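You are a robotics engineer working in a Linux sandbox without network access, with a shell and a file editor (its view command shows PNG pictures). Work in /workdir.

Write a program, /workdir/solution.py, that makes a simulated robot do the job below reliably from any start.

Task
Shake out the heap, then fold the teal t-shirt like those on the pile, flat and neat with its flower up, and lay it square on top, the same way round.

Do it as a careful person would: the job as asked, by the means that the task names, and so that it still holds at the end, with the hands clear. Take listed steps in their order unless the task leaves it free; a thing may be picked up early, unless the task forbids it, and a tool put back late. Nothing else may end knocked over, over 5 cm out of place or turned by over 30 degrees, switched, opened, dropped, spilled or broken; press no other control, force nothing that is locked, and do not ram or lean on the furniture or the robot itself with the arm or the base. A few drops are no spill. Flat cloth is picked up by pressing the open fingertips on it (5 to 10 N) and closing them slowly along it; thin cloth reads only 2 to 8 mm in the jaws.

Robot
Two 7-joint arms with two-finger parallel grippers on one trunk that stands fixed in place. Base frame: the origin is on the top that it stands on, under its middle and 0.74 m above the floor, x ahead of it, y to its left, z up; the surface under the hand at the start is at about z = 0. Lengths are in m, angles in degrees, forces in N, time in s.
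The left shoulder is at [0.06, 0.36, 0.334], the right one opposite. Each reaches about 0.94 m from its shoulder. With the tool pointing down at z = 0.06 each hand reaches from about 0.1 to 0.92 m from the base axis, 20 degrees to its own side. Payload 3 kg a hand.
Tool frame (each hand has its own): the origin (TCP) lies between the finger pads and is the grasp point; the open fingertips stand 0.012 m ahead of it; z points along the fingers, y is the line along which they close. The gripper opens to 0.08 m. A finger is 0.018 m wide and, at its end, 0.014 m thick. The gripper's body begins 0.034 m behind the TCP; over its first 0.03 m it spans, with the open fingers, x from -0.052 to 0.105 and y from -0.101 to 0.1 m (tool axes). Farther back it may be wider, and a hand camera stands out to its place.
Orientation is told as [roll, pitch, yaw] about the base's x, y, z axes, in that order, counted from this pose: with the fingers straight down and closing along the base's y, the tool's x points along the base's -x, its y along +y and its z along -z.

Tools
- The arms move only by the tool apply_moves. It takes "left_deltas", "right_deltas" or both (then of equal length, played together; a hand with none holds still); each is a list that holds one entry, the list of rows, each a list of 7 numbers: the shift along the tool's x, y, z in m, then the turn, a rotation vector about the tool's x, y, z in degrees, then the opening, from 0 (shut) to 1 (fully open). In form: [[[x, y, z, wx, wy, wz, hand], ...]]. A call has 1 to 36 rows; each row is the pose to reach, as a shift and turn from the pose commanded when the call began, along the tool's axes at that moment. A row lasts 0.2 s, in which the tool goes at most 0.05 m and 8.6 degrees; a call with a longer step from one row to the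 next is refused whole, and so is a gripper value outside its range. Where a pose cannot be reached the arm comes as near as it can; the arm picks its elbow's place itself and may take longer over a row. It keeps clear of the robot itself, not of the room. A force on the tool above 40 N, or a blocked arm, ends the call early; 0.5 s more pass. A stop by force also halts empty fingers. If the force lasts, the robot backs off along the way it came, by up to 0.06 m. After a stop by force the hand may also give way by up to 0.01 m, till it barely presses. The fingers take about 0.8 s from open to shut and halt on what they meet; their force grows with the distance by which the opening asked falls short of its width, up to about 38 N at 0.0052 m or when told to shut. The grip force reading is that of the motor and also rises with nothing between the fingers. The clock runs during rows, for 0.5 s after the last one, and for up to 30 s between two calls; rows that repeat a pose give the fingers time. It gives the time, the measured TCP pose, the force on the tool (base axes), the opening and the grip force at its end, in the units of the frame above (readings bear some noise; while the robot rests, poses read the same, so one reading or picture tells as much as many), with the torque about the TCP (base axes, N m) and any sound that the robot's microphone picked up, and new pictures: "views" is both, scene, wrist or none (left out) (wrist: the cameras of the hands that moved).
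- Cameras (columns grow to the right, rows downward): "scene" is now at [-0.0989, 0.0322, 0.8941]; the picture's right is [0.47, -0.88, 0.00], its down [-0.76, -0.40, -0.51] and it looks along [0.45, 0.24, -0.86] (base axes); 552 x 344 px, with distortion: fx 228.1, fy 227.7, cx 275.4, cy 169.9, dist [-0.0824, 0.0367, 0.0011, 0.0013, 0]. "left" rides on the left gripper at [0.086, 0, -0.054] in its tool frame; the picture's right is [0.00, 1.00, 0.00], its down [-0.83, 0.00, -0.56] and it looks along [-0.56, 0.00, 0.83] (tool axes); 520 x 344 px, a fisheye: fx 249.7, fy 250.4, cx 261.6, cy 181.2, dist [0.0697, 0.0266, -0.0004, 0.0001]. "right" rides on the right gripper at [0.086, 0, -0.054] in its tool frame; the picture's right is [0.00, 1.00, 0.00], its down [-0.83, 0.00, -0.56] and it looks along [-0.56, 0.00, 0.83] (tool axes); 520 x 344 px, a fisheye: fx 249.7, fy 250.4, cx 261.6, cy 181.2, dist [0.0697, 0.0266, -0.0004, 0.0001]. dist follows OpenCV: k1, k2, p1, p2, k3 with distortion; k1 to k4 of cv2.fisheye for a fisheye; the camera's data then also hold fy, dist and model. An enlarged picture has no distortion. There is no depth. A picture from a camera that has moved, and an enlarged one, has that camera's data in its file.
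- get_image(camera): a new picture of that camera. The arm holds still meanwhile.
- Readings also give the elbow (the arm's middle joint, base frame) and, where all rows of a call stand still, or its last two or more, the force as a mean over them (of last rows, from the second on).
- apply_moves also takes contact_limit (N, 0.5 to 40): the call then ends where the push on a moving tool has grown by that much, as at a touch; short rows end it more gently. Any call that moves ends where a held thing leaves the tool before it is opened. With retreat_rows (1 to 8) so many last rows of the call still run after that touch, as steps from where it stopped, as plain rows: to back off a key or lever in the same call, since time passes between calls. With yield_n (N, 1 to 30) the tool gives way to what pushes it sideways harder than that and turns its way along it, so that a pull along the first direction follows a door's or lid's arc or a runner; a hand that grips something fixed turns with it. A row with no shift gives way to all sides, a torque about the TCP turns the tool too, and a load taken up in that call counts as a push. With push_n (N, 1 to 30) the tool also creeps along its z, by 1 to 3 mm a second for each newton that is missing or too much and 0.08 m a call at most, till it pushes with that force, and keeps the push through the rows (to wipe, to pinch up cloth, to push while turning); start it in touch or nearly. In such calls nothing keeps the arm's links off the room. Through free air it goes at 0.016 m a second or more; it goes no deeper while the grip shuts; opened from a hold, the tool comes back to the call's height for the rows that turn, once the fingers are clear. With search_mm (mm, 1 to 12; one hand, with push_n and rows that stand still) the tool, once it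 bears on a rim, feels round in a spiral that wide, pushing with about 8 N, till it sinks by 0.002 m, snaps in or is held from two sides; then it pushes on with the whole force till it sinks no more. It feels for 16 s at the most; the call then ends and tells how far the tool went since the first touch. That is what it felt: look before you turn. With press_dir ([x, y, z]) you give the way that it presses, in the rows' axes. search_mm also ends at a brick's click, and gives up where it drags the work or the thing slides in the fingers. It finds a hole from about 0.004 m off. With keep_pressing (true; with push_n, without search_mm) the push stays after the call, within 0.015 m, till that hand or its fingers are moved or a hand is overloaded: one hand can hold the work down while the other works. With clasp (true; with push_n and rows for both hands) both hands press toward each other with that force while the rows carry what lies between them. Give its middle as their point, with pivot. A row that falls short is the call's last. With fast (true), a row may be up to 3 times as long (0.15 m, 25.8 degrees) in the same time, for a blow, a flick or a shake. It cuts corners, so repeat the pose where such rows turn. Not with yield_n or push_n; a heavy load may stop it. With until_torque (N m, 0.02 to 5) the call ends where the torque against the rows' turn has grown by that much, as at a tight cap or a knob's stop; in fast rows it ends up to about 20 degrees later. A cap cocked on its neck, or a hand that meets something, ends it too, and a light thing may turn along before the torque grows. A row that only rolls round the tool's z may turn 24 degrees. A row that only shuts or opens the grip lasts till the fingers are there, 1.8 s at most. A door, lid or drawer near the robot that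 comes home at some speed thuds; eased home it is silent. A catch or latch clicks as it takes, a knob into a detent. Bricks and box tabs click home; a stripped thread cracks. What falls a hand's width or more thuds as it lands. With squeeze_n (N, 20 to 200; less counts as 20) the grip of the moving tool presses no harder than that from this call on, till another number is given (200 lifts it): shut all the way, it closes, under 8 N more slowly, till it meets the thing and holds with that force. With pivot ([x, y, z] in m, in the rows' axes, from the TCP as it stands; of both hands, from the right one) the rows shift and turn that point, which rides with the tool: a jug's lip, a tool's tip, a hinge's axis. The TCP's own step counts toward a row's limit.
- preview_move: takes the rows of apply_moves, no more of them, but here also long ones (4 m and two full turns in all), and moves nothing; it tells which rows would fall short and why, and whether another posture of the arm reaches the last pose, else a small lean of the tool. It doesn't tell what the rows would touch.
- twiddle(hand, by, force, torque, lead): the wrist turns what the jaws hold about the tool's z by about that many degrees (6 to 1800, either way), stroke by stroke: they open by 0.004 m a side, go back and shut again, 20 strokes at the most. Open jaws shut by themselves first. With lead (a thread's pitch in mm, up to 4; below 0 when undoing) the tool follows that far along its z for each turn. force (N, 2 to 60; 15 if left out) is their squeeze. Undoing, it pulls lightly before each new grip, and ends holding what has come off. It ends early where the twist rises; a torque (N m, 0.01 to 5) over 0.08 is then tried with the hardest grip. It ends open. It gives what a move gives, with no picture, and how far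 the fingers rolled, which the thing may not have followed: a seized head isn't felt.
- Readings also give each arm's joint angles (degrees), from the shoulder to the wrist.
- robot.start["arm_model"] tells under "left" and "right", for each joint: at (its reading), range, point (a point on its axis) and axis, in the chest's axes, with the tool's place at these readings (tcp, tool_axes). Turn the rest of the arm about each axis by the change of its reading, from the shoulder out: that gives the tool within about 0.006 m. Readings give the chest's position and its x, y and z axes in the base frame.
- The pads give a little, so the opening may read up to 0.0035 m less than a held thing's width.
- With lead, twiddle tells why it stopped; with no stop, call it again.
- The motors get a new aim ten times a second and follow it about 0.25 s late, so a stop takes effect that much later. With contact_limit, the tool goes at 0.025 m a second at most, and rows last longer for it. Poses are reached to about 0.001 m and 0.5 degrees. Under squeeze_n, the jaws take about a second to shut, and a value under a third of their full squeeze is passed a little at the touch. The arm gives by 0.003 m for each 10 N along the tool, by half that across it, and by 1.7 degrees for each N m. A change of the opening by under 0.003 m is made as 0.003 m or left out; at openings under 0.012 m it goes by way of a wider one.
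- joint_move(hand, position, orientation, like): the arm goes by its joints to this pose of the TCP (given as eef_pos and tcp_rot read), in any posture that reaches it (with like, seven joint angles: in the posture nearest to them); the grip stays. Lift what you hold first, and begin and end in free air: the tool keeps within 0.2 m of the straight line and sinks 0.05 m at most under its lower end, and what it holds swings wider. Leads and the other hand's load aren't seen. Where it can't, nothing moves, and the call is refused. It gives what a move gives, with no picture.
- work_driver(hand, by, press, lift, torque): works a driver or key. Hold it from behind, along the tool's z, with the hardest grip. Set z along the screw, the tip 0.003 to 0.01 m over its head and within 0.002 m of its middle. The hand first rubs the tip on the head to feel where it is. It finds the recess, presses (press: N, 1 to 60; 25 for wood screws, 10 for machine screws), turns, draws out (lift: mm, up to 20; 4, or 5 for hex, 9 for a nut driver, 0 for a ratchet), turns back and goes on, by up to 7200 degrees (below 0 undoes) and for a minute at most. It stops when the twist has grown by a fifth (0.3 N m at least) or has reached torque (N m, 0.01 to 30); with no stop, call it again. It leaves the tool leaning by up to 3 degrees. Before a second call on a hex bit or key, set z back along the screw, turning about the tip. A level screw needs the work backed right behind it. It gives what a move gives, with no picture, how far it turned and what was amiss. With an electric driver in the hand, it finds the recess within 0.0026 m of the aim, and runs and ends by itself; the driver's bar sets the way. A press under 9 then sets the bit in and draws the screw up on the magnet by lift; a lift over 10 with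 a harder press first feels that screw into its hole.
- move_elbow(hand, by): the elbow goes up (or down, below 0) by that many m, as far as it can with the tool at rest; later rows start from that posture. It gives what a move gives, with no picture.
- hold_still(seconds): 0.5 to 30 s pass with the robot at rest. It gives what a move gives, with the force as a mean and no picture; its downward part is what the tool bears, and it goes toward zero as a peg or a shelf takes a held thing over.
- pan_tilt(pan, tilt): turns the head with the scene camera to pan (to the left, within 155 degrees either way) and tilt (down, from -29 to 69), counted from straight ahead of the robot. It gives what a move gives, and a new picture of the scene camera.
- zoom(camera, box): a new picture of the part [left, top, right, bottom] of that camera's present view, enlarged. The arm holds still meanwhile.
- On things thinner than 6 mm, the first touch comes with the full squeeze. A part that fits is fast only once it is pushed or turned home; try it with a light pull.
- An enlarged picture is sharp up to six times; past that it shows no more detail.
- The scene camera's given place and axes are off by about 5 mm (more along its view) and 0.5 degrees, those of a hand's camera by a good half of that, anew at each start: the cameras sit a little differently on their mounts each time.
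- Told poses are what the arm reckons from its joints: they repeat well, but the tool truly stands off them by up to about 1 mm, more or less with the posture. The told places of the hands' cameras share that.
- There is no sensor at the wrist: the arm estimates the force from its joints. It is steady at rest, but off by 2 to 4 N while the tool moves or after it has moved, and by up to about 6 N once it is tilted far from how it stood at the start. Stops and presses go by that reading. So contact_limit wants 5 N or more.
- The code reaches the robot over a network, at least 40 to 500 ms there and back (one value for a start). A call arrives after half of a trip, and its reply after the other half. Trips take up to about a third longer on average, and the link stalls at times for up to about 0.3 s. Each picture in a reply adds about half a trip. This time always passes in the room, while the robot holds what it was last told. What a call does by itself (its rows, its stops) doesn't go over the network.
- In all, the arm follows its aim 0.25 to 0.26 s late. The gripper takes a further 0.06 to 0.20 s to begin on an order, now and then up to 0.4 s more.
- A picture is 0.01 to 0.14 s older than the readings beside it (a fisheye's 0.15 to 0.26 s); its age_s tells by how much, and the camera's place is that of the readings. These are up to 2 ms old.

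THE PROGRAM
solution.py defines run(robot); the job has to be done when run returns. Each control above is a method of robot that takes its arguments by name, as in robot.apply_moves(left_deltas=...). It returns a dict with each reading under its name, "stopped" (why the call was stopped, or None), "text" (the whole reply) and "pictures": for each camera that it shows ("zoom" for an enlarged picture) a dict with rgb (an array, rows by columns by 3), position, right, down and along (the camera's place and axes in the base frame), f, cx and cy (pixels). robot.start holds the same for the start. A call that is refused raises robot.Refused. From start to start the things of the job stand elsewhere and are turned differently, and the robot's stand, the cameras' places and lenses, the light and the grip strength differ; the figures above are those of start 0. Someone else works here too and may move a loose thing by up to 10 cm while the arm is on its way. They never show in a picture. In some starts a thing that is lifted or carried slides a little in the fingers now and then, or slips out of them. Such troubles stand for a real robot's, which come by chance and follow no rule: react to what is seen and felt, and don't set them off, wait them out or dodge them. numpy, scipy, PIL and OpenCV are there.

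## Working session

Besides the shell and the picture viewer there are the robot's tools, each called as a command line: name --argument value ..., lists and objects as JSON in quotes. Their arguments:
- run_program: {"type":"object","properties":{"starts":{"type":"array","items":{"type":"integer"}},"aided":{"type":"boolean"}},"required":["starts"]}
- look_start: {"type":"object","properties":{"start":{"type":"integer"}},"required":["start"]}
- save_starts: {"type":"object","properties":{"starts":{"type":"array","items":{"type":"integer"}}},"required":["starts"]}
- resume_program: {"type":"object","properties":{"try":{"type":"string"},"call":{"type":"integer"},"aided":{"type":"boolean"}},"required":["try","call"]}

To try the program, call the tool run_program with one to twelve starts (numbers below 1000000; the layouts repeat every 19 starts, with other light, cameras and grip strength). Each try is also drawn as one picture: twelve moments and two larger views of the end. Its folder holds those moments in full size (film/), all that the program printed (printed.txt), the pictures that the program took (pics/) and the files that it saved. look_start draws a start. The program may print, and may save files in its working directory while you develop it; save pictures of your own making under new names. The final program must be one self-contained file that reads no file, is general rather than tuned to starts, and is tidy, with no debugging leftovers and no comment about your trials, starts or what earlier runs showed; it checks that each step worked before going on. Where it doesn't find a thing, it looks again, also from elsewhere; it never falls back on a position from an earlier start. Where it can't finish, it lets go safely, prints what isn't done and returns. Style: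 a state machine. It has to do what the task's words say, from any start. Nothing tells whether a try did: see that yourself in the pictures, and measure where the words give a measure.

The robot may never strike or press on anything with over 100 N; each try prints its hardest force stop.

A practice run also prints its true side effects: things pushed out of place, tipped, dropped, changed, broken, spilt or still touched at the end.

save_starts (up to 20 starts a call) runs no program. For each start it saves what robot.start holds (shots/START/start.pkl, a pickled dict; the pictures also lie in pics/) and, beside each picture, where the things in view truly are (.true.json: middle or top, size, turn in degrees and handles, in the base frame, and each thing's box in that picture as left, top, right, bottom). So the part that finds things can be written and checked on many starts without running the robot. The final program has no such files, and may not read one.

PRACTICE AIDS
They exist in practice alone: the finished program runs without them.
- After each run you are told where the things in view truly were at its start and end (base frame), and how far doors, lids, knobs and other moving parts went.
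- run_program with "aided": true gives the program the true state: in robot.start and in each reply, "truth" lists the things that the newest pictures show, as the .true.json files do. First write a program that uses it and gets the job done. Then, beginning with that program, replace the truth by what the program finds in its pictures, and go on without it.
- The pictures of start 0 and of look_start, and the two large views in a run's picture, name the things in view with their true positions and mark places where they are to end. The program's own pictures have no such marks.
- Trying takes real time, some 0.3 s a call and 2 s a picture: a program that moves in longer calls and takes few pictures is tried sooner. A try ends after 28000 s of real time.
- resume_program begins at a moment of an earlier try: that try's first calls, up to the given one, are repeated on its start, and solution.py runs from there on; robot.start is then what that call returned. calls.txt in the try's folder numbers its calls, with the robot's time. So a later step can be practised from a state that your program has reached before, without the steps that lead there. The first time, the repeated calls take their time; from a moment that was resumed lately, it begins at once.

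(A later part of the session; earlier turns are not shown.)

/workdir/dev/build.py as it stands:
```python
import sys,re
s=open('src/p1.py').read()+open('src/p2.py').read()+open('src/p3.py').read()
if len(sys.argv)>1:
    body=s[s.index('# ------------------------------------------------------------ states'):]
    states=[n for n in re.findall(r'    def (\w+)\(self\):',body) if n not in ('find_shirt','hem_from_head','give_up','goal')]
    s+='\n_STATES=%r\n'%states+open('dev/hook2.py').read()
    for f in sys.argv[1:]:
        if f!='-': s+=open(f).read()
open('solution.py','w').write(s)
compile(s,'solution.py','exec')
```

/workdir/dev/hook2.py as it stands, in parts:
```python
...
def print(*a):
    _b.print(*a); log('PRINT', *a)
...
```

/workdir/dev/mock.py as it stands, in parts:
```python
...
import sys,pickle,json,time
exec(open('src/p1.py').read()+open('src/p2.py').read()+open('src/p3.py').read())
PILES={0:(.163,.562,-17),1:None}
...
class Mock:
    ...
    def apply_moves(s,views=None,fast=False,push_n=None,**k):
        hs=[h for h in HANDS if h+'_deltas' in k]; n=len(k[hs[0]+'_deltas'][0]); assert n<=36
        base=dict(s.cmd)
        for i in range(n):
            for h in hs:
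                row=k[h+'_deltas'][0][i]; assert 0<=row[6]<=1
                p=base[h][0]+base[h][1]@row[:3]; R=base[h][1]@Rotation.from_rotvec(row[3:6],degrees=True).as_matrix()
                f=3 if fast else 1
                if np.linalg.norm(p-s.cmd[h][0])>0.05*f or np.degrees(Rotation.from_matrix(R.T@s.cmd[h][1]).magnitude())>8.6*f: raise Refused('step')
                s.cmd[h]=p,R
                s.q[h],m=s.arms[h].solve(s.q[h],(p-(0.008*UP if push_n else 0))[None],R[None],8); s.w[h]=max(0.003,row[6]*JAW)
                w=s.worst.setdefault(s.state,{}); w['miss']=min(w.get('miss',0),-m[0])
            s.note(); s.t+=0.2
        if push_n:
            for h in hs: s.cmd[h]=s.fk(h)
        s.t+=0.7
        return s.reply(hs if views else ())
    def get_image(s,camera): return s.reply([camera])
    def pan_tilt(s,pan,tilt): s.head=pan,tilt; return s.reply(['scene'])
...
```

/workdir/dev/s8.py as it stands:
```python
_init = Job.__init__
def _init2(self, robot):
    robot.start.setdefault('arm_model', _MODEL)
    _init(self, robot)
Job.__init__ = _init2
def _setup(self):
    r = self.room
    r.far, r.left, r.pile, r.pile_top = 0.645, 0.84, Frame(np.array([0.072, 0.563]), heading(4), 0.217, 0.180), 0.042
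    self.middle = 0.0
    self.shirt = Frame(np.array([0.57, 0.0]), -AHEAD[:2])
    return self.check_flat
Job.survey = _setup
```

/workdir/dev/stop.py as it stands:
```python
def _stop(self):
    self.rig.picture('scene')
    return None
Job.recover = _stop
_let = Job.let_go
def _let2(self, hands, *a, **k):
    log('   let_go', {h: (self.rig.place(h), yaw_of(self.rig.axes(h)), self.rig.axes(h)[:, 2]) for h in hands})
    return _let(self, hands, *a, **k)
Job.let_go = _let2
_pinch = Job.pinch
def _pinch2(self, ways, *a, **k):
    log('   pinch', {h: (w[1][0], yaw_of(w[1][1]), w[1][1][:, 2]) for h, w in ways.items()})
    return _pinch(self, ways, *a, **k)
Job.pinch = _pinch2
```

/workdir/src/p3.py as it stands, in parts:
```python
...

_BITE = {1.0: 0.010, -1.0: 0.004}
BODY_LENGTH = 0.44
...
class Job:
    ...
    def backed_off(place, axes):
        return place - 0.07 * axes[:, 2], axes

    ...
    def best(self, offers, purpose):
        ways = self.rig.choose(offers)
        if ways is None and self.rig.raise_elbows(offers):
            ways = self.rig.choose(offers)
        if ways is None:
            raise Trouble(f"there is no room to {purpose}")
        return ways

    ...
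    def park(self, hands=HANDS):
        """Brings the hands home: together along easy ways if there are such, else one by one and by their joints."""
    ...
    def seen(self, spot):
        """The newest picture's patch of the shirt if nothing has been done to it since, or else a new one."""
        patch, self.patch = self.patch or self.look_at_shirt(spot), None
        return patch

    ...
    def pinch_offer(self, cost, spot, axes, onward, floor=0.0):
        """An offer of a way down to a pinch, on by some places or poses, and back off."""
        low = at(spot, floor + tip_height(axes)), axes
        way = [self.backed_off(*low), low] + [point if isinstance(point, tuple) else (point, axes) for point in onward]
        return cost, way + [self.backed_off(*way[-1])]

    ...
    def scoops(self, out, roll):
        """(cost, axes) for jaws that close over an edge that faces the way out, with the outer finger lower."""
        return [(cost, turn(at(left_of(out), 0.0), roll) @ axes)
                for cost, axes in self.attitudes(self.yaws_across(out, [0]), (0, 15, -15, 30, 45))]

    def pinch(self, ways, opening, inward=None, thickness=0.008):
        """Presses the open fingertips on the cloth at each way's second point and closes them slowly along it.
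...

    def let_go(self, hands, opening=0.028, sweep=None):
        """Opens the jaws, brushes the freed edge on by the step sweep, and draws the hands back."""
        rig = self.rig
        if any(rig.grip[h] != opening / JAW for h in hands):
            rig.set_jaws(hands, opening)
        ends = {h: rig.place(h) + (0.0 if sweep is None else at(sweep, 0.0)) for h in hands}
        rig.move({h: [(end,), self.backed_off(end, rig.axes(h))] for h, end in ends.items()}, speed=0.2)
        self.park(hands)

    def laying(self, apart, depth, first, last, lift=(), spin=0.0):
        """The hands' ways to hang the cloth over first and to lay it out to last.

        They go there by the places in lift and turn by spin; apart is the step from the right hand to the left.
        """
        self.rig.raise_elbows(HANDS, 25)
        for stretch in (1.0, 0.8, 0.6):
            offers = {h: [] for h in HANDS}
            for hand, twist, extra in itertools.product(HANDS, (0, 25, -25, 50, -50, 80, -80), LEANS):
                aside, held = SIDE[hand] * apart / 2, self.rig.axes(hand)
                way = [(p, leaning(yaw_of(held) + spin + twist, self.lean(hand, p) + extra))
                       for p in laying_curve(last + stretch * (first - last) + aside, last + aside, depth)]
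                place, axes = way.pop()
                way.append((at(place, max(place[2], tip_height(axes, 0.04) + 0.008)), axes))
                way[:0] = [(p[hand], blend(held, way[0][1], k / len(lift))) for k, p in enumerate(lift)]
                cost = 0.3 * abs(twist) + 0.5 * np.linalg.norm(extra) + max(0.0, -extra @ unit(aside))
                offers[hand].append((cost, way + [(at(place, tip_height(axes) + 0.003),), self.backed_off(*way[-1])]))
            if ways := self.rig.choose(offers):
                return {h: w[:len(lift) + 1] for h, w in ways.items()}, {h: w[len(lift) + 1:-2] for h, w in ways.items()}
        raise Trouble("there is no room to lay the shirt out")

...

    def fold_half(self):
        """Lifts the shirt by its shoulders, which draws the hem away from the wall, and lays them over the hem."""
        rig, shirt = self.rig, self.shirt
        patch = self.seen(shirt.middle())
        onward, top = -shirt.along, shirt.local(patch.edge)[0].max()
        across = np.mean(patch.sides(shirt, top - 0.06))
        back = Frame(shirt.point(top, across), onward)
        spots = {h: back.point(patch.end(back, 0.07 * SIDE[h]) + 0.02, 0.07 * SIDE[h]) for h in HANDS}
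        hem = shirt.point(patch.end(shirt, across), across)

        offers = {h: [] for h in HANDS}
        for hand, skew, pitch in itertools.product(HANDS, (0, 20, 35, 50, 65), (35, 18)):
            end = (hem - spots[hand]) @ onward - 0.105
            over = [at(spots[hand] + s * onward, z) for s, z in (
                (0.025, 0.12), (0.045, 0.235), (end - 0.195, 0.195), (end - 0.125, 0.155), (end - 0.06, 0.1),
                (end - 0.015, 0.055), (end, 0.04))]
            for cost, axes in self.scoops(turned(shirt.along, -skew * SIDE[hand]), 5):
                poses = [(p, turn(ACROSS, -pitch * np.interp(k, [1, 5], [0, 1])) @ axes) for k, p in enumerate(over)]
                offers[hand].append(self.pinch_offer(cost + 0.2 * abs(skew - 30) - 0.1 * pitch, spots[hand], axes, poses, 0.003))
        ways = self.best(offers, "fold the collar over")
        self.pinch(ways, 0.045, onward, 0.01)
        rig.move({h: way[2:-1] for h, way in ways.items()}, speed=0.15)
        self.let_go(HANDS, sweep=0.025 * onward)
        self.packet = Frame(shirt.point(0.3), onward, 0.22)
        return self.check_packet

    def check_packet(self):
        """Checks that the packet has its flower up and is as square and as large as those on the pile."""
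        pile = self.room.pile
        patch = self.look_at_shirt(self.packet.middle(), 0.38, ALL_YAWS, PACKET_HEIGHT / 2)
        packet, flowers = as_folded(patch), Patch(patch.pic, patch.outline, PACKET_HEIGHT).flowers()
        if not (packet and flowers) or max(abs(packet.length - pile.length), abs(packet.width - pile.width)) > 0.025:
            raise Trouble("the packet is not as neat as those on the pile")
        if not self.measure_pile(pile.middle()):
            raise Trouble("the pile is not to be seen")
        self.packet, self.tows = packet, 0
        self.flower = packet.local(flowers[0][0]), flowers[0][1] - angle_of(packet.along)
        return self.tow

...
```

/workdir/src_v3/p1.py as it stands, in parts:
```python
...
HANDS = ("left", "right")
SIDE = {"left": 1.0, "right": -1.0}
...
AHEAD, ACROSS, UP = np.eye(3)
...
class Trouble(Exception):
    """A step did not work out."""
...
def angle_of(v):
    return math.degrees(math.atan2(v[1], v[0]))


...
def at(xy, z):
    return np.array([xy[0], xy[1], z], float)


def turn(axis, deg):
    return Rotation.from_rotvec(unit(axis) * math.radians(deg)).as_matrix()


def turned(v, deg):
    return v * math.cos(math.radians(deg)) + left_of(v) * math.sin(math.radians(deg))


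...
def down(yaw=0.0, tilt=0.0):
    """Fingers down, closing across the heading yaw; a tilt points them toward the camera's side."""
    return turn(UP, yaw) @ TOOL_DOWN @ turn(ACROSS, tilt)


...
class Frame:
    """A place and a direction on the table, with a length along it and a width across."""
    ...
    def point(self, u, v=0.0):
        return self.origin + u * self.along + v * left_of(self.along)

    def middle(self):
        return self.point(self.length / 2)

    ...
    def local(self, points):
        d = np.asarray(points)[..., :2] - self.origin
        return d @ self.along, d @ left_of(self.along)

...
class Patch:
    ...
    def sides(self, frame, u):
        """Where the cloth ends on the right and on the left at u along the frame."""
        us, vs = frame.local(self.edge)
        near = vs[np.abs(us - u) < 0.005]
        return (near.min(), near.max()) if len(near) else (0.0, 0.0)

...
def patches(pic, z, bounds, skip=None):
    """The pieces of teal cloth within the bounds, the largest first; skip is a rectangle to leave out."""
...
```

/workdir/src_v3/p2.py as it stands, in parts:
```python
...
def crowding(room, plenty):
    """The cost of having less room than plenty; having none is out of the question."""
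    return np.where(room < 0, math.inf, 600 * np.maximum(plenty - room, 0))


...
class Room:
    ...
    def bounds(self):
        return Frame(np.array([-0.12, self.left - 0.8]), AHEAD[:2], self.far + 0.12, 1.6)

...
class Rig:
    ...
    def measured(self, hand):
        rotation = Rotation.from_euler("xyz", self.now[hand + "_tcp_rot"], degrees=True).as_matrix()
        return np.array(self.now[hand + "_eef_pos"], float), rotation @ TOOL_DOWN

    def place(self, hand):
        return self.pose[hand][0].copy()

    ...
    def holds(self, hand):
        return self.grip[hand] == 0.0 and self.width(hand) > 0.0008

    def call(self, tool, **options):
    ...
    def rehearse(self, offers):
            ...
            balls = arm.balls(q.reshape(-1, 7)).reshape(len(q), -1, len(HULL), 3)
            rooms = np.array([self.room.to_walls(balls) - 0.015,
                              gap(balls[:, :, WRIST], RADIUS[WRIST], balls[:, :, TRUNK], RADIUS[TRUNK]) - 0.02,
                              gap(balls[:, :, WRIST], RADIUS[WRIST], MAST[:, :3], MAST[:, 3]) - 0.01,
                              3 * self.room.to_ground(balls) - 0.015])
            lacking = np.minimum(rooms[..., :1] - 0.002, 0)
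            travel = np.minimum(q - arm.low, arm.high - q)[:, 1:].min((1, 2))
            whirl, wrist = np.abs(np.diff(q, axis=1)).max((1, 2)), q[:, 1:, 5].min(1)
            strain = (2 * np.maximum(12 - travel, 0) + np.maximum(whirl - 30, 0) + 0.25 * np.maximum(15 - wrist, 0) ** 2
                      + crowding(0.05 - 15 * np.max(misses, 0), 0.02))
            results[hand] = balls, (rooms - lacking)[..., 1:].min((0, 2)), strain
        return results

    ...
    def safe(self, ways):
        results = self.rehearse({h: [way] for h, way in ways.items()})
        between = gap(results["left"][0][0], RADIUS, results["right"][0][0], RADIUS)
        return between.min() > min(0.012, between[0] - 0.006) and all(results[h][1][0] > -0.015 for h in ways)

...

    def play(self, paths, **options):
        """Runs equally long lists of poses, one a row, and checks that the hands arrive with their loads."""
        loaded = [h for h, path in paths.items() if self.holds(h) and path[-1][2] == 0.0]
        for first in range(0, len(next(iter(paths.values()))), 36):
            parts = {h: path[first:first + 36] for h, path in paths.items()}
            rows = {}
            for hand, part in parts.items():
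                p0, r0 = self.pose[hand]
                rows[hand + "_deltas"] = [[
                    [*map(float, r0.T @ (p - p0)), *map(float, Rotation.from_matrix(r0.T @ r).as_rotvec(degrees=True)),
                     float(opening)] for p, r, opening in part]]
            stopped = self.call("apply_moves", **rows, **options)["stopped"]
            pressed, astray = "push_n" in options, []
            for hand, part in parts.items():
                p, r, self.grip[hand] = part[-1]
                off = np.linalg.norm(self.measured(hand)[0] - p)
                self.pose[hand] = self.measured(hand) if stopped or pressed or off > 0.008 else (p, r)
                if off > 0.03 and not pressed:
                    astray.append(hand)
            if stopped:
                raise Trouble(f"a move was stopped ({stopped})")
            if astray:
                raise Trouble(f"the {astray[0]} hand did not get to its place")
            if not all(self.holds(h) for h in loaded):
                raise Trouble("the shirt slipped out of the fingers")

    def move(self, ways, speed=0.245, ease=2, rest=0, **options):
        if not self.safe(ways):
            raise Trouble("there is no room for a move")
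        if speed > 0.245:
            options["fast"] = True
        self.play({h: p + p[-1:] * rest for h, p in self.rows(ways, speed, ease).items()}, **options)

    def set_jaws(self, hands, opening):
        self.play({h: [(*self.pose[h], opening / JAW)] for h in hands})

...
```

```bash
cd /workdir; python3 - <<'E'
s=open('src/p3.py').read()
old=s[s.index("    def fold_half(self):"):s.index("    def check_packet(self):")]
new='''    def fold_half(self):
        """Lifts the shirt by its shoulders, which draws the hem away from the wall, and lays them over the hem."""
        rig, shirt = self.rig, self.shirt
        patch = self.seen(shirt.middle())
        onward, top = -shirt.along, shirt.local(patch.edge)[0].max()
        across = np.mean(patch.sides(shirt, top - 0.06))
        back = Frame(shirt.point(top, across), onward)
        spots = {h: back.point(patch.end(back, 0.07 * SIDE[h]) + 0.02, 0.07 * SIDE[h]) for h in HANDS}
        hem = Frame(shirt.point(patch.end(shirt, across) + 0.115, across), shirt.along)

        offers = {h: [] for h in HANDS}
        for hand, skew, tilt, pitch in itertools.product(HANDS, (0, -15, 15, 30, 45, 60), (0, 10, -10, 20, -20, 30), (0, 12, 24)):
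            end = hem.local(spots[hand])[0] - 0.01
            axes = down(angle_of(onward) - SIDE[hand] * (90 - skew), tilt)
            axes = turn(axes[:, 0], 5 * SIDE[hand]) @ axes
            over = [(at(spots[hand] + s * onward, z), turn(ACROSS, -pitch * share) @ axes) for s, z, share in (
                (0.02, 0.12, 0), (0.035, 0.25, 0), (end - 0.19, 0.195, 0.25), (end - 0.125, 0.155, 0.5), (end - 0.06, 0.1, 0.75),
                (end - 0.015, 0.055, 1), (end, 0.04, 1), (end + 0.025, 0.04, 1))]
            offers[hand].append(self.pinch_offer(0.6 * abs(skew) + 2 * abs(tilt) + 0.3 * pitch, spots[hand], axes, over, 0.003))
        ways = self.best(offers, "fold the collar over")
        self.pinch(ways, 0.045, onward, 0.01)
        rig.move({h: way[2:4] for h, way in ways.items()}, speed=0.15, rest=2, views="wrist")
        ends = [p.end(hem, v) for h in HANDS for p in patches(rig.now["pictures"][h], 0.005, self.room.bounds(), self.room.pile)[:1]
                for v in (-0.02, 0.0, 0.02)]
        ends = [u for u in ends if abs(u) < 0.06]
        shift = at(np.median(ends or [0.0]) * hem.along, 0.0)
        rig.move({h: [(p + shift, r) for p, r in way[4:-2]] for h, way in ways.items()}, speed=0.15)
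        self.let_go(HANDS, sweep=0.025 * onward)
        self.packet = Frame(hem.point(0.22) + shift[:2], onward, 0.22)
        return self.check_packet

'''
s=s.replace(old,new)
open('src/p3.py','w').write(s)

s=open('src/p2.py').read()
old=s[s.index("    def play(self"):s.index("    def move(self")]
new='''    def play(self, paths, **options):
        """Runs equally long lists of poses, one a row, and checks that the hands arrive with their loads."""
        loaded = [h for h, path in paths.items() if self.holds(h) and path[-1][2] == 0.0]
        pressed = "push_n" in options
        while all(paths.values()):
            rows = {}
            for hand, path in paths.items():
                p0, r0 = self.pose[hand]
                rows[hand + "_deltas"] = [[
                    [*map(float, r0.T @ (p - p0)), *map(float, Rotation.from_matrix(r0.T @ r).as_rotvec(degrees=True)),
                     float(opening)] for p, r, opening in path[:36]]]
            stopped = self.call("apply_moves", **rows, **options)["stopped"]
            off = np.array([[np.linalg.norm(self.measured(h)[0] - p) for p, _, _ in path[:36]] for h, path in paths.items()])
            last = off.shape[1] - 1 if pressed or off[:, -1].max() < 0.015 else int(np.argmin(off.sum(0)))
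            for (hand, path), miss in zip(paths.items(), off[:, last]):
                p, r, self.grip[hand] = path[last]
                self.pose[hand] = self.measured(hand) if stopped or pressed or miss > 0.008 else (p, r)
            if stopped:
                raise Trouble(f"a move was stopped ({stopped})")
            if off[:, last].max() > 0.03 and not pressed:
                raise Trouble("a hand did not get to its place")
            if not all(self.holds(h) for h in loaded):
                raise Trouble("the shirt slipped out of the fingers")
            paths = {h: path[last + 1:] for h, path in paths.items()}

'''
s=s.replace(old,new)
s=s.replace("strain = (2 * np.maximum(12 - travel, 0) + np.maximum(whirl - 30, 0) + 0.25 * np.maximum(15 - wrist, 0) ** 2\n                      + crowding(",
"strain = (2 * np.maximum(12 - travel, 0) + 60 * (travel < 2) + np.maximum(whirl - 30, 0)\n                      + 0.25 * np.maximum(15 - wrist, 0) ** 2 + crowding(")
open('src/p2.py','w').write(s)
E
grep -n "travel < 2" -A2 src/p2.py
cat > /tmp/chk.py <<'E'
exec(open('src/p1.py').read())
for side in (1,-1):
    axes=down(-side*90); a=turn(axes[:,0],5*side)@axes; print(side,a[:,2],axes[:,0])
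E
python3 /tmp/chk.py
(OMP_NUM_THREADS=1 python3 dev/mock.py Fv 0 4 6 7 8 9 > /tmp/a.txt 2>&1 &  OMP_NUM_THREADS=1 python3 dev/mock.py Fv 10 12 14 15 16 17 > /tmp/b.txt 2>&1; wait); cat /tmp/a.txt /tmp/b.txt | grep -E "fold_half|TROUBLE|ok t=|why" | cut -c1-250
```

```text
207:            strain = (2 * np.maximum(12 - travel, 0) + 60 * (travel < 2) + np.maximum(whirl - 30, 0)
208-                      + 0.25 * np.maximum(15 - wrist, 0) ** 2 + crowding(0.05 - 15 * np.max(misses, 0), 0.02))
209-            results[hand] = balls, (rooms - lacking)[..., 1:].min((0, 2)), strain
1 [-8.71557427e-02 -1.36923510e-13 -9.96194698e-01] [-1.57102109e-12  1.00000000e+00  0.00000000e+00]
-1 [-8.71557427e-02  1.36923510e-13 -9.96194698e-01] [-1.57102109e-12 -1.00000000e+00  0.00000000e+00]
   release fold_half [('left', [0.553, 0.069, 0.04], -90, 19), ('right', [0.554, -0.071, 0.04], 90, 19)]
fold_half cpu 1.4 sim 18 {'miss': -0.002, 'arms': 0.04, 'wall': 0.039, 'gnd': 0.046, 'q6': 4.253, 'own': 0.141}
0 F turned 4 8 ok t=261 calls=142 middle=0.00 top=0.041 {'arms': (0.026, 'fold_side'), 'wall': (0.022, 'fold_side'), 'q6': (4.253, 'fold_half'), 'gnd': (0.017, 'spread_by_hem'), 'own': (0.094, 'fold_side')}
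   why unreachable 47
   why right ok 13 / 60 best 0.155 cost 13.5 {'wall': (0.155, 36), 'own': (0.155, 33), 'mast': (0.19, 25), 'gnd': (0.931, 18)} of 37 [ 0.42 -0.36  0.36]
   why arms [0.443, 0.415, 0.39, 0.365, 0.34, 0.315, 0.29, 0.26, 0.231, 0.202, 0.175, 0.15, 0.128, 0.11, 0.099, 0.072, 0.047, 0.028, 0.001, 0.028, 0.047, 0.072, 0.099, 0.11, 0.128, 0.15, 0.175, 0.202, 0.231, 0.26, 0.288, 0.312, 0.336, 0.362, 0.387, 0
   why unreachable 31
   why left ok 23 / 108 best 0.031 cost 63.2 {'wall': (0.031, 27), 'own': (0.079, 7), 'mast': (0.06, 11), 'gnd': (0.134, 11)} of 29 [0.186 0.068 0.017]
   why unreachable 36
   why right ok 22 / 108 best 0.03 cost 63.2 {'wall': (0.03, 27), 'own': (0.086, 7), 'mast': (0.058, 11), 'gnd': (0.134, 11)} of 29 [ 0.184 -0.072  0.017]
   why arms [0.442, 0.393, 0.346, 0.301, 0.257, 0.214, 0.17, 0.126, 0.073, 0.018, 0.02, 0.022, 0.022, 0.022, 0.022, 0.021, 0.021, 0.019, 0.022, 0.022, 0.022, 0.022, 0.022, 0.022, 0.022, 0.022, 0.022, 0.02, 0.018] (np.int64(17), np.int64(17)) [0.22 0.
   elbow left fold_half
   release fold_half [('left', [0.468, 0.069, 0.04], -106, 19), ('right', [0.469, -0.071, 0.04], 90, 19)]
fold_half cpu 2.7 sim 22 {'miss': -0.002, 'arms': 0.03, 'wall': 0.024, 'gnd': 0.046, 'q6': -3.847, 'own': 0.071}
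4 F turned 4 5 ok t=269 calls=146 middle=0.00 top=0.041 {'arms': (0.025, 'fold_side'), 'wall': (0.023, 'lay_face_down'), 'q6': (-3.847, 'fold_half'), 'gnd': (0.017, 'spread_by_hem'), 'own': (0.052, 'fold_side')}
   release fold_half [('left', [0.59, -0.08, 0.04], -32, 21), ('right', [0.59, -0.22, 0.04], 107, 22)]
   why unreachable 0
   why left ok 1 / 1 best 0.014 cost 0 {'wall': (0.014, 3), 'own': (0.281, 3), 'mast': (0.353, 0), 'gnd': (0.127, 0)} of 4 [ 0.597 -0.063  0.106]
   why unreachable 0
   why right ok 0 / 1 best -0.021 cost 0 {'wall': (-0.021, 2), 'own': (0.261, 3), 'mast': (0.449, 0), 'gnd': (0.133, 0)} of 4 [ 0.599 -0.242  0.105]
6 F TROUBLE in fold_half there is no room for a move ['fold_half:1406', 'let_go:139', 'let_go:998', 'move:729']
   release fold_half [('left', [0.547, -0.112, 0.04], -61, 26), ('right', [0.547, -0.252, 0.04], 88, 27)]
fold_half cpu 1.2 sim 20 {'miss': -0.001, 'arms': 0.031, 'wall': 0.044, 'gnd': 0.023, 'q6': -15.071, 'own': 0.066}
7 F turned 4 12 ok t=268 calls=142 middle=-0.18 top=0.041 {'arms': (0.031, 'fold_half'), 'wall': (0.016, 'survey'), 'q6': (-15.071, 'fold_half'), 'gnd': (0.01, 'fold_side'), 'own': (0.037, 'fold_side')}
   why unreachable 31
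   why left ok 23 / 108 best 0.031 cost 63.2 {'wall': (0.031, 27), 'own': (0.079, 7), 'mast': (0.059, 11), 'gnd': (0.133, 11)} of 29 [0.186 0.068 0.017]
   why unreachable 36
   why right ok 22 / 108 best 0.03 cost 63.2 {'wall': (0.03, 27), 'own': (0.086, 7), 'mast': (0.058, 11), 'gnd': (0.133, 11)} of 29 [ 0.184 -0.072  0.017]
   why arms [0.442, 0.393, 0.346, 0.301, 0.256, 0.213, 0.17, 0.126, 0.073, 0.018, 0.02, 0.022, 0.022, 0.022, 0.022, 0.021, 0.02, 0.018, 0.022, 0.022, 0.022, 0.022, 0.022, 0.022, 0.022, 0.022, 0.022, 0.02, 0.018] (np.int64(17), np.int64(17)) [0.22 0.1
   elbow left fold_half
   release fold_half [('left', [0.468, 0.069, 0.04], -106, 19), ('right', [0.469, -0.071, 0.04], 90, 19)]
fold_half cpu 2.4 sim 22 {'miss': -0.002, 'arms': 0.03, 'wall': 0.024, 'gnd': 0.046, 'q6': -3.804, 'own': 0.071}
8 F turned 4 6 ok t=251 calls=132 middle=0.00 top=0.041 {'arms': (0.025, 'fold_side'), 'wall': (-0.006, 'survey'), 'q6': (-3.804, 'fold_half'), 'gnd': (0.017, 'spread_by_hem'), 'own': (0.053, 'fold_side')}
   release fold_half [('left', [0.591, -0.065, 0.04], -91, 21), ('right', [0.59, -0.205, 0.04], 107, 22)]
   why unreachable 0
   why left ok 0 / 1 best -0.015 cost 0 {'wall': (-0.015, 2), 'own': (0.299, 3), 'mast': (0.317, 0), 'gnd': (0.134, 0)} of 4 [ 0.593 -0.053  0.105]
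   why unreachable 0
   why right ok 0 / 1 best -0.022 cost 0 {'wall': (-0.022, 2), 'own': (0.271, 3), 'mast': (0.444, 0), 'gnd': (0.133, 0)} of 4 [ 0.6   -0.227  0.105]
9 F TROUBLE in fold_half there is no room for a move ['fold_half:1406', 'let_go:139', 'let_go:998', 'move:729']
   why unreachable 9
   why left ok 72 / 108 best 0.034 cost 83.2 {'wall': (0.031, 0), 'own': (0.184, 2), 'mast': (0.143, 12), 'gnd': (0.128, 12)} of 30 [ 0.266 -0.122  0.018]
   why unreachable 69
   why right ok 22 / 108 best 0.039 cost 83.2 {'wall': (0.039, 28), 'own': (0.041, 12), 'mast': (0.208, 12), 'gnd': (0.128, 12)} of 30 [ 0.264 -0.262  0.018]
   why arms [0.465, 0.439, 0.417, 0.381, 0.34, 0.293, 0.243, 0.19, 0.138, 0.092, 0.042, 0.028, 0.015, 0.015, 0.015, 0.015, 0.015, 0.015, 0.015, 0.016, 0.016, 0.016, 0.016, 0.016, 0.016, 0.016, 0.016, 0.016, 0.028, 0.042] (np.int64(22), np.int64(20)) 
10 F TROUBLE in fold_half there is no room to fold the collar over ['fold_half:1398', 'best:869']
   release fold_half [('left', [0.59, -0.076, 0.04], -32, 21), ('right', [0.59, -0.216, 0.04], 107, 22)]
   why unreachable 0
   why left ok 1 / 1 best 0.014 cost 0 {'wall': (0.014, 3), 'own': (0.28, 3), 'mast': (0.353, 0), 'gnd': (0.128, 0)} of 4 [ 0.597 -0.059  0.106]
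   why unreachable 0
   why right ok 0 / 1 best -0.021 cost 0 {'wall': (-0.021, 2), 'own': (0.262, 3), 'mast': (0.448, 0), 'gnd': (0.133, 0)} of 4 [ 0.599 -0.238  0.105]
12 F TROUBLE in fold_half there is no room for a move ['fold_half:1406', 'let_go:139', 'let_go:998', 'move:729']
   why unreachable 70
   why left ok 32 / 119 best 0.041 cost 7.5 {'wall': (0.041, 0), 'own': (0.174, 25), 'mast': (0.114, 23), 'gnd': (0.058, 23)} of 26 [ 0.338 -0.091  0.5  ]
   why unreachable 0
   why right ok 100 / 119 best 0.087 cost 38.485281374173155 {'wall': (0.087, 19), 'own': (0.205, 16), 'mast': (0.328, 23), 'gnd': (0.104, 23)} of 26 [ 0.562 -0.221  0.5  ]
   why arms [0.048, 0.048, 0.064, 0.061, 0.06, 0.056, 0.059, 0.062, 0.052, 0.036, 0.027, 0.018, 0.013, 0.022, 0.044, 0.06, 0.076, 0.091, 0.1, 0.104, 0.104, 0.104, 0.104, 0.103, 0.118, 0.132] (np.int64(17), np.int64(12)) [ 0.26 -0.34  0.43] [ 0.63 -0.
   release fold_half [('left', [0.59, -0.085, 0.04], -32, 21), ('right', [0.59, -0.225, 0.04], 107, 22)]
   why unreachable 0
   why left ok 1 / 1 best 0.014 cost 0 {'wall': (0.014, 3), 'own': (0.283, 3), 'mast': (0.353, 0), 'gnd': (0.128, 0)} of 4 [ 0.597 -0.068  0.106]
   why unreachable 0
   why right ok 0 / 1 best -0.021 cost 0 {'wall': (-0.021, 2), 'own': (0.258, 3), 'mast': (0.451, 0), 'gnd': (0.133, 0)} of 4 [ 0.599 -0.247  0.105]
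14 F TROUBLE in fold_half there is no room for a move ['fold_half:1406', 'let_go:139', 'let_go:998', 'move:729']
   why unreachable 31
   why left ok 23 / 108 best 0.031 cost 63.2 {'wall': (0.031, 27), 'own': (0.08, 7), 'mast': (0.06, 11), 'gnd': (0.134, 11)} of 29 [0.186 0.068 0.017]
   why unreachable 33
   why right ok 24 / 108 best 0.031 cost 63.2 {'wall': (0.031, 27), 'own': (0.086, 7), 'mast': (0.059, 11), 'gnd': (0.133, 11)} of 29 [ 0.185 -0.072  0.017]
   why arms [0.442, 0.394, 0.347, 0.302, 0.257, 0.214, 0.171, 0.127, 0.073, 0.018, 0.02, 0.022, 0.022, 0.022, 0.022, 0.022, 0.021, 0.019, 0.022, 0.022, 0.022, 0.022, 0.022, 0.022, 0.022, 0.022, 0.022, 0.02, 0.018] (np.int64(17), np.int64(17)) [0.22 0
15 F TROUBLE in fold_half there is no room to fold the collar over ['fold_half:1398', 'best:869']
   why unreachable 74
   why left ok 29 / 119 best 0.057 cost 25.499999999907494 {'wall': (0.055, 0), 'own': (0.243, 25), 'mast': (0.133, 23), 'gnd': (0.111, 23)} of 26 [ 0.338 -0.127  0.5  ]
   why unreachable 0
   why right ok 100 / 119 best 0.088 cost 38.48528137417316 {'wall': (0.088, 19), 'own': (0.182, 17), 'mast': (0.337, 23), 'gnd': (0.104, 23)} of 26 [ 0.562 -0.256  0.5  ]
   why arms [0.048, 0.048, 0.056, 0.051, 0.048, 0.048, 0.052, 0.054, 0.038, 0.03, 0.015, 0.013, 0.012, 0.023, 0.045, 0.042, 0.04, 0.048, 0.063, 0.083, 0.103, 0.113, 0.113, 0.113, 0.131, 0.146] (np.int64(17), np.int64(11)) [ 0.25 -0.38  0.42] [ 0.63 -
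   why unreachable 8
   why left ok 72 / 108 best 0.034 cost 83.2 {'wall': (0.031, 0), 'own': (0.183, 2), 'mast': (0.142, 12), 'gnd': (0.128, 12)} of 30 [ 0.266 -0.119  0.018]
   why unreachable 69
   why right ok 22 / 108 best 0.039 cost 83.2 {'wall': (0.039, 28), 'own': (0.042, 12), 'mast': (0.206, 12), 'gnd': (0.128, 12)} of 30 [ 0.264 -0.259  0.018]
   why arms [0.465, 0.44, 0.418, 0.382, 0.342, 0.293, 0.243, 0.19, 0.138, 0.092, 0.042, 0.028, 0.015, 0.015, 0.015, 0.015, 0.015, 0.015, 0.016, 0.016, 0.016, 0.016, 0.016, 0.016, 0.016, 0.016, 0.016, 0.016, 0.028, 0.042] (np.int64(22), np.int64(20)) 
16 F TROUBLE in fold_half there is no room to fold the collar over ['fold_half:1398', 'best:869']
   why unreachable 31
   why left ok 23 / 108 best 0.031 cost 63.2 {'wall': (0.031, 27), 'own': (0.08, 7), 'mast': (0.06, 11), 'gnd': (0.134, 11)} of 29 [0.186 0.068 0.017]
   why unreachable 33
   why right ok 24 / 108 best 0.031 cost 43.2 {'wall': (0.043, 27), 'own': (0.031, 7), 'mast': (0.046, 9), 'gnd': (0.125, 25)} of 29 [ 0.185 -0.072  0.016]
   why arms [0.442, 0.394, 0.347, 0.302, 0.258, 0.214, 0.171, 0.127, 0.073, 0.018, 0.02, 0.022, 0.022, 0.022, 0.022, 0.022, 0.021, 0.019, 0.022, 0.022, 0.022, 0.022, 0.022, 0.022, 0.022, 0.022, 0.022, 0.02, 0.018] (np.int64(17), np.int64(17)) [0.22 0
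17 F TROUBLE in fold_half there is no room to fold the collar over ['fold_half:1398', 'best:869']
```

```bash
cd /workdir; python3 - <<'E'
s=open('src/p3.py').read()
old=s[s.index("        offers = {h: [] for h in HANDS}\n        for hand, skew, tilt, pitch"):s.index('        ways = self.best(offers, "fold the collar over")')]
new='''        offers = {h: [] for h in HANDS}
        for hand, skew, pitch in itertools.product(HANDS, (0, 15, 30, 45, 60), (0, 15, 30)):
            end = hem.local(spots[hand])[0] - 0.01
            over = [(0.02, 0.12), (0.035, 0.25), (end - 0.19, 0.195), (end - 0.125, 0.155), (end - 0.06, 0.1),
                    (end - 0.015, 0.055), (end, 0.04), (end + 0.025, 0.04)]
            for cost, axes in self.scoops(turned(shirt.along, -skew * SIDE[hand]), 5):
                poses = [(at(spots[hand] + s * onward, z), turn(ACROSS, -pitch * np.interp(k, [1, 5], [0, 1])) @ axes)
                         for k, (s, z) in enumerate(over)]
                offers[hand].append(self.pinch_offer(2 * cost + 0.3 * abs(skew - 15) + 0.3 * pitch, spots[hand], axes, poses, 0.003))
'''
s=s.replace(old,new)
s=s.replace("back.point(patch.end(back, 0.07 * SIDE[h]) + 0.02, 0.07 * SIDE[h])","back.point(patch.end(back, 0.075 * SIDE[h]) + 0.02, 0.075 * SIDE[h])")
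open('src/p3.py','w').write(s)
s=open('dev/mock.py').read()
s=s.replace("        s.t+=0.7\n","        s.t+=0.7\n        if views and s.state=='fold_half': s.cloth=[p-[0.11,0] for p in s.cloth]\n")
open('dev/mock.py','w').write(s)
E
(OMP_NUM_THREADS=1 python3 dev/mock.py Fv 0 4 6 7 8 9 > /tmp/a.txt 2>&1 &  OMP_NUM_THREADS=1 python3 dev/mock.py Fv 10 12 14 15 16 17 > /tmp/b.txt 2>&1; wait); cat /tmp/a.txt /tmp/b.txt | grep -E "fold_half|TROUBLE|ok t=" | cut -c1-150
```

```text
   release fold_half [('left', [0.559, 0.074, 0.04], -106, 27), ('right', [0.559, -0.076, 0.04], -54, 40)]
fold_half cpu 1.8 sim 18 {'miss': -0.002, 'arms': 0.038, 'wall': 0.03, 'gnd': 0.015, 'q6': 9.0, 'own': 0.115}
0 F turned 4 8 ok t=262 calls=142 middle=0.00 top=0.041 {'arms': (0.026, 'fold_side'), 'wall': (0.022, 'fold_side'), 'q6': (6.534, 'spread_by_hem'), '
   release fold_half [('left', [0.47, 0.074, 0.04], 55, 41), ('right', [0.47, -0.076, 0.04], 108, 41)]
fold_half cpu 1.4 sim 20 {'miss': -0.002, 'arms': 0.038, 'wall': 0.019, 'gnd': 0.012, 'q6': 9.0, 'own': 0.073}
4 F turned 4 6 ok t=267 calls=146 middle=0.00 top=0.041 {'arms': (0.025, 'fold_side'), 'wall': (0.019, 'fold_half'), 'q6': (4.257, 'spread_by_hem'), '
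   release fold_half [('left', [0.56, -0.075, 0.04], -90, 20), ('right', [0.559, -0.225, 0.04], -39, 33)]
fold_half cpu 1.5 sim 18 {'miss': -0.002, 'arms': 0.065, 'wall': 0.026, 'gnd': 0.027, 'q6': 9.0, 'own': 0.074}
6 F turned 4 8 ok t=265 calls=142 middle=-0.15 top=0.041 {'arms': (0.024, 'turn_round'), 'wall': (0.01, 'survey'), 'q6': (4.349, 'turn_round'), 'gnd':
   release fold_half [('left', [0.558, -0.107, 0.04], -106, 20), ('right', [0.559, -0.257, 0.04], -54, 40)]
fold_half cpu 1.3 sim 18 {'miss': -0.002, 'arms': 0.069, 'wall': 0.03, 'gnd': 0.015, 'q6': 9.0, 'own': 0.05}
7 F turned 4 10 ok t=266 calls=140 middle=-0.18 top=0.041 {'arms': (0.032, 'turn_round'), 'wall': (0.016, 'survey'), 'q6': (9.0, 'survey'), 'gnd': (0.
   release fold_half [('left', [0.47, 0.074, 0.04], 55, 41), ('right', [0.47, -0.076, 0.04], 108, 41)]
fold_half cpu 1.5 sim 20 {'miss': -0.002, 'arms': 0.037, 'wall': 0.019, 'gnd': 0.011, 'q6': 9.0, 'own': 0.073}
8 F turned 4 5 ok t=247 calls=130 middle=0.00 top=0.041 {'arms': (0.025, 'fold_side'), 'wall': (-0.006, 'survey'), 'q6': (4.306, 'spread_by_hem'), 'gn
   release fold_half [('left', [0.559, -0.06, 0.04], -106, 20), ('right', [0.559, -0.21, 0.04], -55, 41)]
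fold_half cpu 1.7 sim 18 {'miss': -0.002, 'arms': 0.069, 'wall': 0.03, 'gnd': 0.015, 'q6': 9.0, 'own': 0.06}
9 F turned 4 8 ok t=260 calls=138 middle=-0.14 top=0.041 {'arms': (0.033, 'lay_face_down'), 'wall': (0.019, 'lay_face_down'), 'q6': (7.351, 'fold_side
   release fold_half [('left', [0.559, -0.116, 0.04], -106, 20), ('right', [0.559, -0.266, 0.04], -54, 40)]
fold_half cpu 1.4 sim 18 {'miss': -0.002, 'arms': 0.069, 'wall': 0.029, 'gnd': 0.015, 'q6': 9.0, 'own': 0.046}
10 F turned 4 12 ok t=278 calls=150 middle=-0.20 top=0.041 {'arms': (0.033, 'fold_side'), 'wall': (0.011, 'survey'), 'q6': (6.359, 'fold_side'), 'gnd'
   release fold_half [('left', [0.56, -0.071, 0.04], -90, 20), ('right', [0.56, -0.221, 0.04], -39, 33)]
fold_half cpu 1.4 sim 18 {'miss': -0.002, 'arms': 0.065, 'wall': 0.025, 'gnd': 0.027, 'q6': 9.0, 'own': 0.075}
12 F turned 4 9 ok t=262 calls=139 middle=-0.15 top=0.041 {'arms': (0.033, 'fold_side'), 'wall': (0.021, 'spread_by_hem'), 'q6': (6.411, 'fold_side'),
   release fold_half [('left', [0.559, -0.08, 0.04], -106, 20), ('right', [0.559, -0.23, 0.04], -55, 41)]
fold_half cpu 1.5 sim 18 {'miss': -0.002, 'arms': 0.069, 'wall': 0.03, 'gnd': 0.015, 'q6': 9.0, 'own': 0.055}
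14 F turned 4 6 ok t=260 calls=139 middle=-0.16 top=0.041 {'arms': (0.029, 'spread_by_hem'), 'wall': (0.015, 'survey'), 'q6': (6.143, 'fold_side'), 'g
   release fold_half [('left', [0.47, 0.073, 0.04], 55, 41), ('right', [0.47, -0.077, 0.04], 108, 41)]
fold_half cpu 1.4 sim 18 {'miss': -0.002, 'arms': 0.037, 'wall': 0.019, 'gnd': 0.012, 'q6': 9.0, 'own': 0.073}
15 F turned 4 6 ok t=267 calls=146 middle=0.00 top=0.040 {'arms': (0.029, 'fold_side'), 'wall': (0.019, 'fold_half'), 'q6': (5.225, 'spread_by_hem'), 
   release fold_half [('left', [0.559, -0.113, 0.04], -106, 20), ('right', [0.559, -0.263, 0.04], -54, 40)]
fold_half cpu 1.7 sim 18 {'miss': -0.002, 'arms': 0.069, 'wall': 0.029, 'gnd': 0.016, 'q6': 9.0, 'own': 0.047}
16 F turned 4 8 ok t=269 calls=146 middle=-0.19 top=0.040 {'arms': (0.022, 'turn_round'), 'wall': (0.019, 'survey'), 'q6': (6.609, 'fold_side'), 'gnd'
   release fold_half [('left', [0.47, 0.073, 0.04], 55, 41), ('right', [0.47, -0.077, 0.04], 108, 41)]
fold_half cpu 1.5 sim 18 {'miss': -0.002, 'arms': 0.037, 'wall': 0.019, 'gnd': 0.012, 'q6': 9.0, 'own': 0.073}
17 F turned 4 6 ok t=252 calls=134 middle=0.00 top=0.041 {'arms': (0.029, 'fold_side'), 'wall': (0.018, 'survey'), 'q6': (5.585, 'fold_side'), 'gnd': 
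```

```bash
cd /workdir; python3 - <<'E'
s=open('src/p3.py').read()
old=s[s.index("    def let_go(self"):s.index("    def laying(self")]
new='''    def let_go(self, hands, opening=0.028, sweep=(0.0, 0.0)):
        """Opens the jaws, brushes the freed edge on by the step sweep, and draws the hands back."""
        rig = self.rig
        rig.set_jaws(hands, opening)
        for share, retreat in ((1, 0.0), (1, 0.04), (0, 0.04)):
            ends = {h: rig.place(h) + share * at(sweep, 0.0) for h in hands}
            ways = {h: [(end,), self.backed_off(end - retreat * AHEAD, rig.axes(h))] for h, end in ends.items()}
            if rig.safe(ways):
                rig.move(ways, speed=0.2)
                break
        self.park(hands)

'''
s=s.replace(old,new)
s=s.replace("_BITE = {1.0: 0.010, -1.0: 0.004}","_BITE = {1.0: 0.004, -1.0: 0.004}")
open('src/p3.py','w').write(s)
E
python3 dev/build.py dev/stop.py dev/model.py dev/s8.py
```

```text
(no output)
```

resume_program --try "019_start8" --call 64 --aided true

```text
start 8: the program ran to its end; ended at 241 s after 51 calls; force stops 0; side effects: none; picture: runs/025_start8/film.png
truly, at the start (base frame, m): teal t-shirt middle [0.106, 0.091, 0.032], its own corners (two of the hem, then the upper outer ends) [[0.185, 0.095, 0.001], [0.113, 0.086, 0.001], [0.057, 0.189, 0.001], [0.161, 0.014, 0.001]], the middle of its top edge [0.022, 0.113, 0.005], 21% lying open; purple cloth middle [0.417, 0.684, 0.016], its own corners [[0.383, 0.796, 0.001], [0.329, 0.661, 0.013], [0.391, 0.526, 0.022], [0.528, 0.707, 0.001]], 37% lying open; folded teal t-shirt middle [0.181, 0.567, 0.031], turned -86.0 degrees; folded teal t-shirt middle [0.193, 0.573, 0.01], turned -89.0 degrees
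truly, at the end (base frame, m): teal t-shirt middle [0.177, 0.597, 0.054], its own corners (two of the hem, then the upper outer ends) [[0.237, 0.65, 0.051], [0.266, 0.566, 0.056], [0.215, 0.596, 0.047], [0.202, 0.646, 0.053]], the middle of its top edge [0.272, 0.631, 0.027], 28% lying open; window handle middle [0.679, -0.093, 0.587], turned to 0.0 degrees (shut 0.0, open 90.0)
truly, parts that move: window handle turns from 0 (shut) to 90 (open) degrees: 0 at the start, 0 to 0 on the way, 0 at the end
check_stack: the packet does not lie square on the pile
The shirt lies folded on the pile.
```

```bash
cd /workdir; sed -n '/STATE fold_half/,$p' runs/025_start8/log.txt | cut -c1-330; grep TRUE runs/025_start8/log.txt | head -3 | cut -c1-300; ls runs/025_start8/pics | grep png | tail -14
```

```text
STATE fold_half after call 25 wall 167
   pinch {'left': [[0.205, 0.092, 0.019], 58.895, [-0.313, -0.637, -0.704]], 'right': [[0.199, -0.058, 0.018], 103.895, [0.144, -0.231, -0.962]]}
#26 apply n=9 t=188.5 w=171 | l 0.226 0.137 0.066 F 1.9 2.2 -1.0 w 0.0448 q 10 4 26 169 92 42 4 | r 0.190 -0.042 0.084 F 0.8 -0.1 0.0 w 0.0448 q 33 5 36 158 -31 32 -6
#27 apply n=3 t=189.8 w=174 | l 0.209 0.100 0.027 F 1.4 1.1 -0.5 w 0.0448 q 14 18 28 162 105 36 -7 | r 0.199 -0.056 0.027 F -0.1 -0.6 0.8 w 0.0448 q 35 18 26 155 -54 27 10
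#28 apply n=12 t=192.9 w=193 | l 0.215 0.084 0.018 F 0.7 1.2 9.5 w 0.0038 q 16 22 28 159 107 35 -9 | r 0.212 -0.055 0.017 F -2.2 -2.5 7.0 w 0.0062 q 36 20 24 153 -57 27 11
#29 apply n=11 t=195.7 w=216 | l 0.240 0.091 0.248 F 1.3 0.4 -1.2 w 0.0038 q 15 -39 23 170 70 66 48 | r 0.235 -0.059 0.248 F -0.2 -0.2 -1.8 w 0.0062 q 37 -26 29 155 -1 57 -40
#29 TRUE {"corners":[[0.212,-0.054,0.223],[0.483,-0.07,0.013],[0.483,0.091,0.004],[0.245,0.106,0.233]],"top_z":0.251,"own_corners":[[0.476,0.045,0.01],[0.472,-0.051,0.028],[0.312,-0.002,0.163],[0.291,0.073,0.188]],"lies_open":0.33,"neck":[0.212,0.006,0.229]}
#30 apply n=12 t=199.0 w=245 | l 0.471 0.087 0.037 F 0.5 -0.9 0.0 w 0.0038 q 8 28 22 135 100 23 -24 | r 0.468 -0.063 0.037 F -0.2 0.9 2.0 w 0.0062 q 20 28 18 132 -76 34 3
   let_go {'left': [[0.472, 0.087, 0.04], 53.485, [0.082, -0.637, -0.766]], 'right': [[0.469, -0.063, 0.04], 104.705, [0.388, -0.231, -0.892]]}
#31 apply n=1 t=200.2 w=256 | l 0.471 0.087 0.037 F 1.4 0.0 -0.8 w 0.0275 q 8 28 22 135 100 23 -24 | r 0.468 -0.064 0.036 F -0.2 1.6 1.0 w 0.0281 q 20 28 18 132 -76 34 3
#32 apply n=4 t=201.8 w=269 | l 0.490 0.132 0.091 F 0.7 0.5 -1.0 w 0.0278 q 4 18 19 140 86 29 -12 | r 0.467 -0.048 0.099 F 1.1 1.4 -1.9 w 0.0281 q 18 20 23 134 -64 36 -7
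#33 apply n=11 t=204.9 w=273 | l 0.420 0.339 0.358 F 1.0 0.7 -0.1 w 0.0797 q -14 -36 15 148 9 68 -5 | r 0.421 -0.361 0.357 F 0.2 -0.3 0.0 w 0.0797 q -2 -35 2 148 2 67 -1
#34 joint n=0 t=206.3 w=275 | l 0.420 0.340 0.360 F 0.5 1.4 1.6 w 0.0797 q 3 -35 0 148 0 67 3
STATE check_packet after call 34 wall 275
#35 apply n=7 t=208.6 w=278 | l 0.399 -0.038 0.297 F 0.3 0.8 1.3 w 0.0797 q 27 12 26 107 -8 84 -5
#36 TRUE {"corners":[[0.312,-0.064,0.023],[0.524,-0.069,0.024],[0.535,0.099,0.01],[0.322,0.112,0.019]],"top_z":0.039,"own_corners":[[0.486,0.041,0.008],[0.484,-0.041,0.015],[0.44,0.007,0.005],[0.457,0.053,0.012]],"lies_open":0.29,"neck":[0.533,0.003,0.002]}
#37 apply n=6 t=211.5 w=282 | l 0.420 0.339 0.360 F 1.9 0.4 0.1 w 0.0797 q 2 -35 1 148 1 67 3
   as_folded ['Frame([0.316, 0.023] -3deg 0.233x0.190)', [0.404, 0.015], 43.764, 0.04]
#38 apply n=6 t=214.2 w=284 | l 0.240 0.571 0.300 F 1.4 0.3 -0.3 w 0.0797 q -17 -40 -21 156 -25 83 -24
#39 TRUE {"corners":[[0.312,-0.064,0.023],[0.524,-0.069,0.024],[0.535,0.099,0.01],[0.322,0.112,0.019]],"top_z":0.039,"own_corners":[[0.486,0.041,0.008],[0.484,-0.041,0.015],[0.44,0.007,0.005],[0.457,0.053,0.012]],"lies_open":0.29,"neck":[0.533,0.003,0.002]}
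#40 apply n=5 t=217.0 w=287 | l 0.419 0.341 0.360 F 0.3 0.1 0.6 w 0.0797 q 2 -35 1 148 1 67 3
   as_folded ['Frame([0.075, 0.561] 4deg 0.210x0.174)', [0.139, 0.566], 41.285, 0.034]
   as_folded ['Frame([0.075, 0.561] 4deg 0.210x0.174)', [0.139, 0.566], 41.285, 0.034]
STATE tow after call 40 wall 287
   pinch {'left': [[0.337, 0.097, 0.02], 22.295, [-0.417, -0.301, -0.858]]}
#41 apply n=6 t=219.5 w=289 | l 0.365 0.120 0.080 F 0.8 1.7 0.0 w 0.0497 q 16 12 14 147 39 42 16
#42 apply n=3 t=221.5 w=295 | l 0.345 0.104 0.035 F 2.8 1.1 0.1 w 0.0497 q 17 20 17 147 45 34 12
#43 apply n=12 t=224.6 w=311 | l 0.343 0.088 0.024 F 1.3 2.1 2.5 w 0.0038 q 18 23 18 145 45 32 13
#44 apply n=32 t=231.7 w=386 | l 0.076 0.635 0.082 F 2.7 2.0 -1.0 w 0.0038 q -32 4 -46 161 -22 45 -32
   let_go {'left': [[0.077, 0.636, 0.082], 28.873, [-0.38, -0.347, -0.858]]}
#45 apply n=1 t=232.9 w=398 | l 0.076 0.635 0.082 F 2.5 1.9 -0.9 w 0.0348 q -32 4 -46 161 -22 45 -32
#46 apply n=3 t=234.2 w=404 | l 0.102 0.660 0.142 F 1.0 1.6 -1.4 w 0.0348 q -30 -7 -44 155 -24 60 -29
#47 apply n=9 t=236.8 w=406 | l 0.420 0.340 0.360 F 1.4 -0.3 0.0 w 0.0799 q 6 -35 -2 148 -2 67 5
STATE check_stack after call 47 wall 406
#48 apply n=6 t=238.7 w=408 | l 0.231 0.539 0.359 F 1.9 1.6 1.0 w 0.0799 q -5 -56 -20 156 -32 95 -42
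#49 TRUE {"corners":[[0.054,0.638,0.06],[0.115,0.482,0.059],[0.31,0.561,0.058],[0.235,0.718,0.03]],"top_z":0.079,"own_corners":[[0.237,0.65,0.051],[0.266,0.566,0.056],[0.215,0.596,0.047],[0.202,0.646,0.053]],"lies_open":0.28,"neck":[0.272,0.631,0.027]}
#50 apply n=5 t=240.9 w=413 | l 0.420 0.340 0.359 F 0.5 0.9 0.8 w 0.0799 q 6 -35 -3 148 -2 67 5
PRINT check_stack: the packet does not lie square on the pile
#51 TRUE {"corners":[[0.054,0.638,0.06],[0.115,0.482,0.059],[0.31,0.561,0.058],[0.235,0.718,0.03]],"top_z":0.079,"own_corners":[[0.237,0.65,0.051],[0.266,0.566,0.056],[0.215,0.596,0.047],[0.202,0.646,0.053]],"lies_open":0.28,"neck":[0.272,0.631,0.027]}
PRINT The shirt lies folded on the pile.
#2 TRUE {"corners":[[0.228,0.197,0.013],[0.236,-0.187,0.014],[0.595,-0.133,0.002],[0.597,0.162,0.002]],"top_z":0.024,"own_corners":[[0.597,0.162,0.002],[0.595,-0.133,0.002],[0.254,-0.165,0.001],[0.272,0.165,0.001]],"lies_open":0.91,"neck":[0.174,0.015,0.002]}
#12 TRUE {"corners":[[0.18,-0.062,0.006],[0.599,-0.065,0.013],[0.596,0.163,0.002],[0.228,0.193,0.01]],"top_z":0.03,"own_corners":[[0.596,0.163,0.002],[0.586,-0.049,0.03],[0.253,0.005,0.013],[0.273,0.164,0.001]],"lies_open":0.69,"neck":[0.176,0.014,0.004]}
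#24 TRUE {"corners":[[0.186,0.102,0.005],[0.181,-0.066,0.005],[0.599,-0.064,0.013],[0.592,0.1,0.004]],"top_z":0.03,"own_corners":[[0.589,0.054,0.01],[0.587,-0.048,0.03],[0.254,-0.018,0.016],[0.271,0.071,0.026]],"lies_open":0.52,"neck":[0.177,0.013,0.002]}
088_left.png
101_left.png
116_left.png
122_left.png
122_right.png
130_left.png
133_left.png
145_left.png
147_scene.png
```

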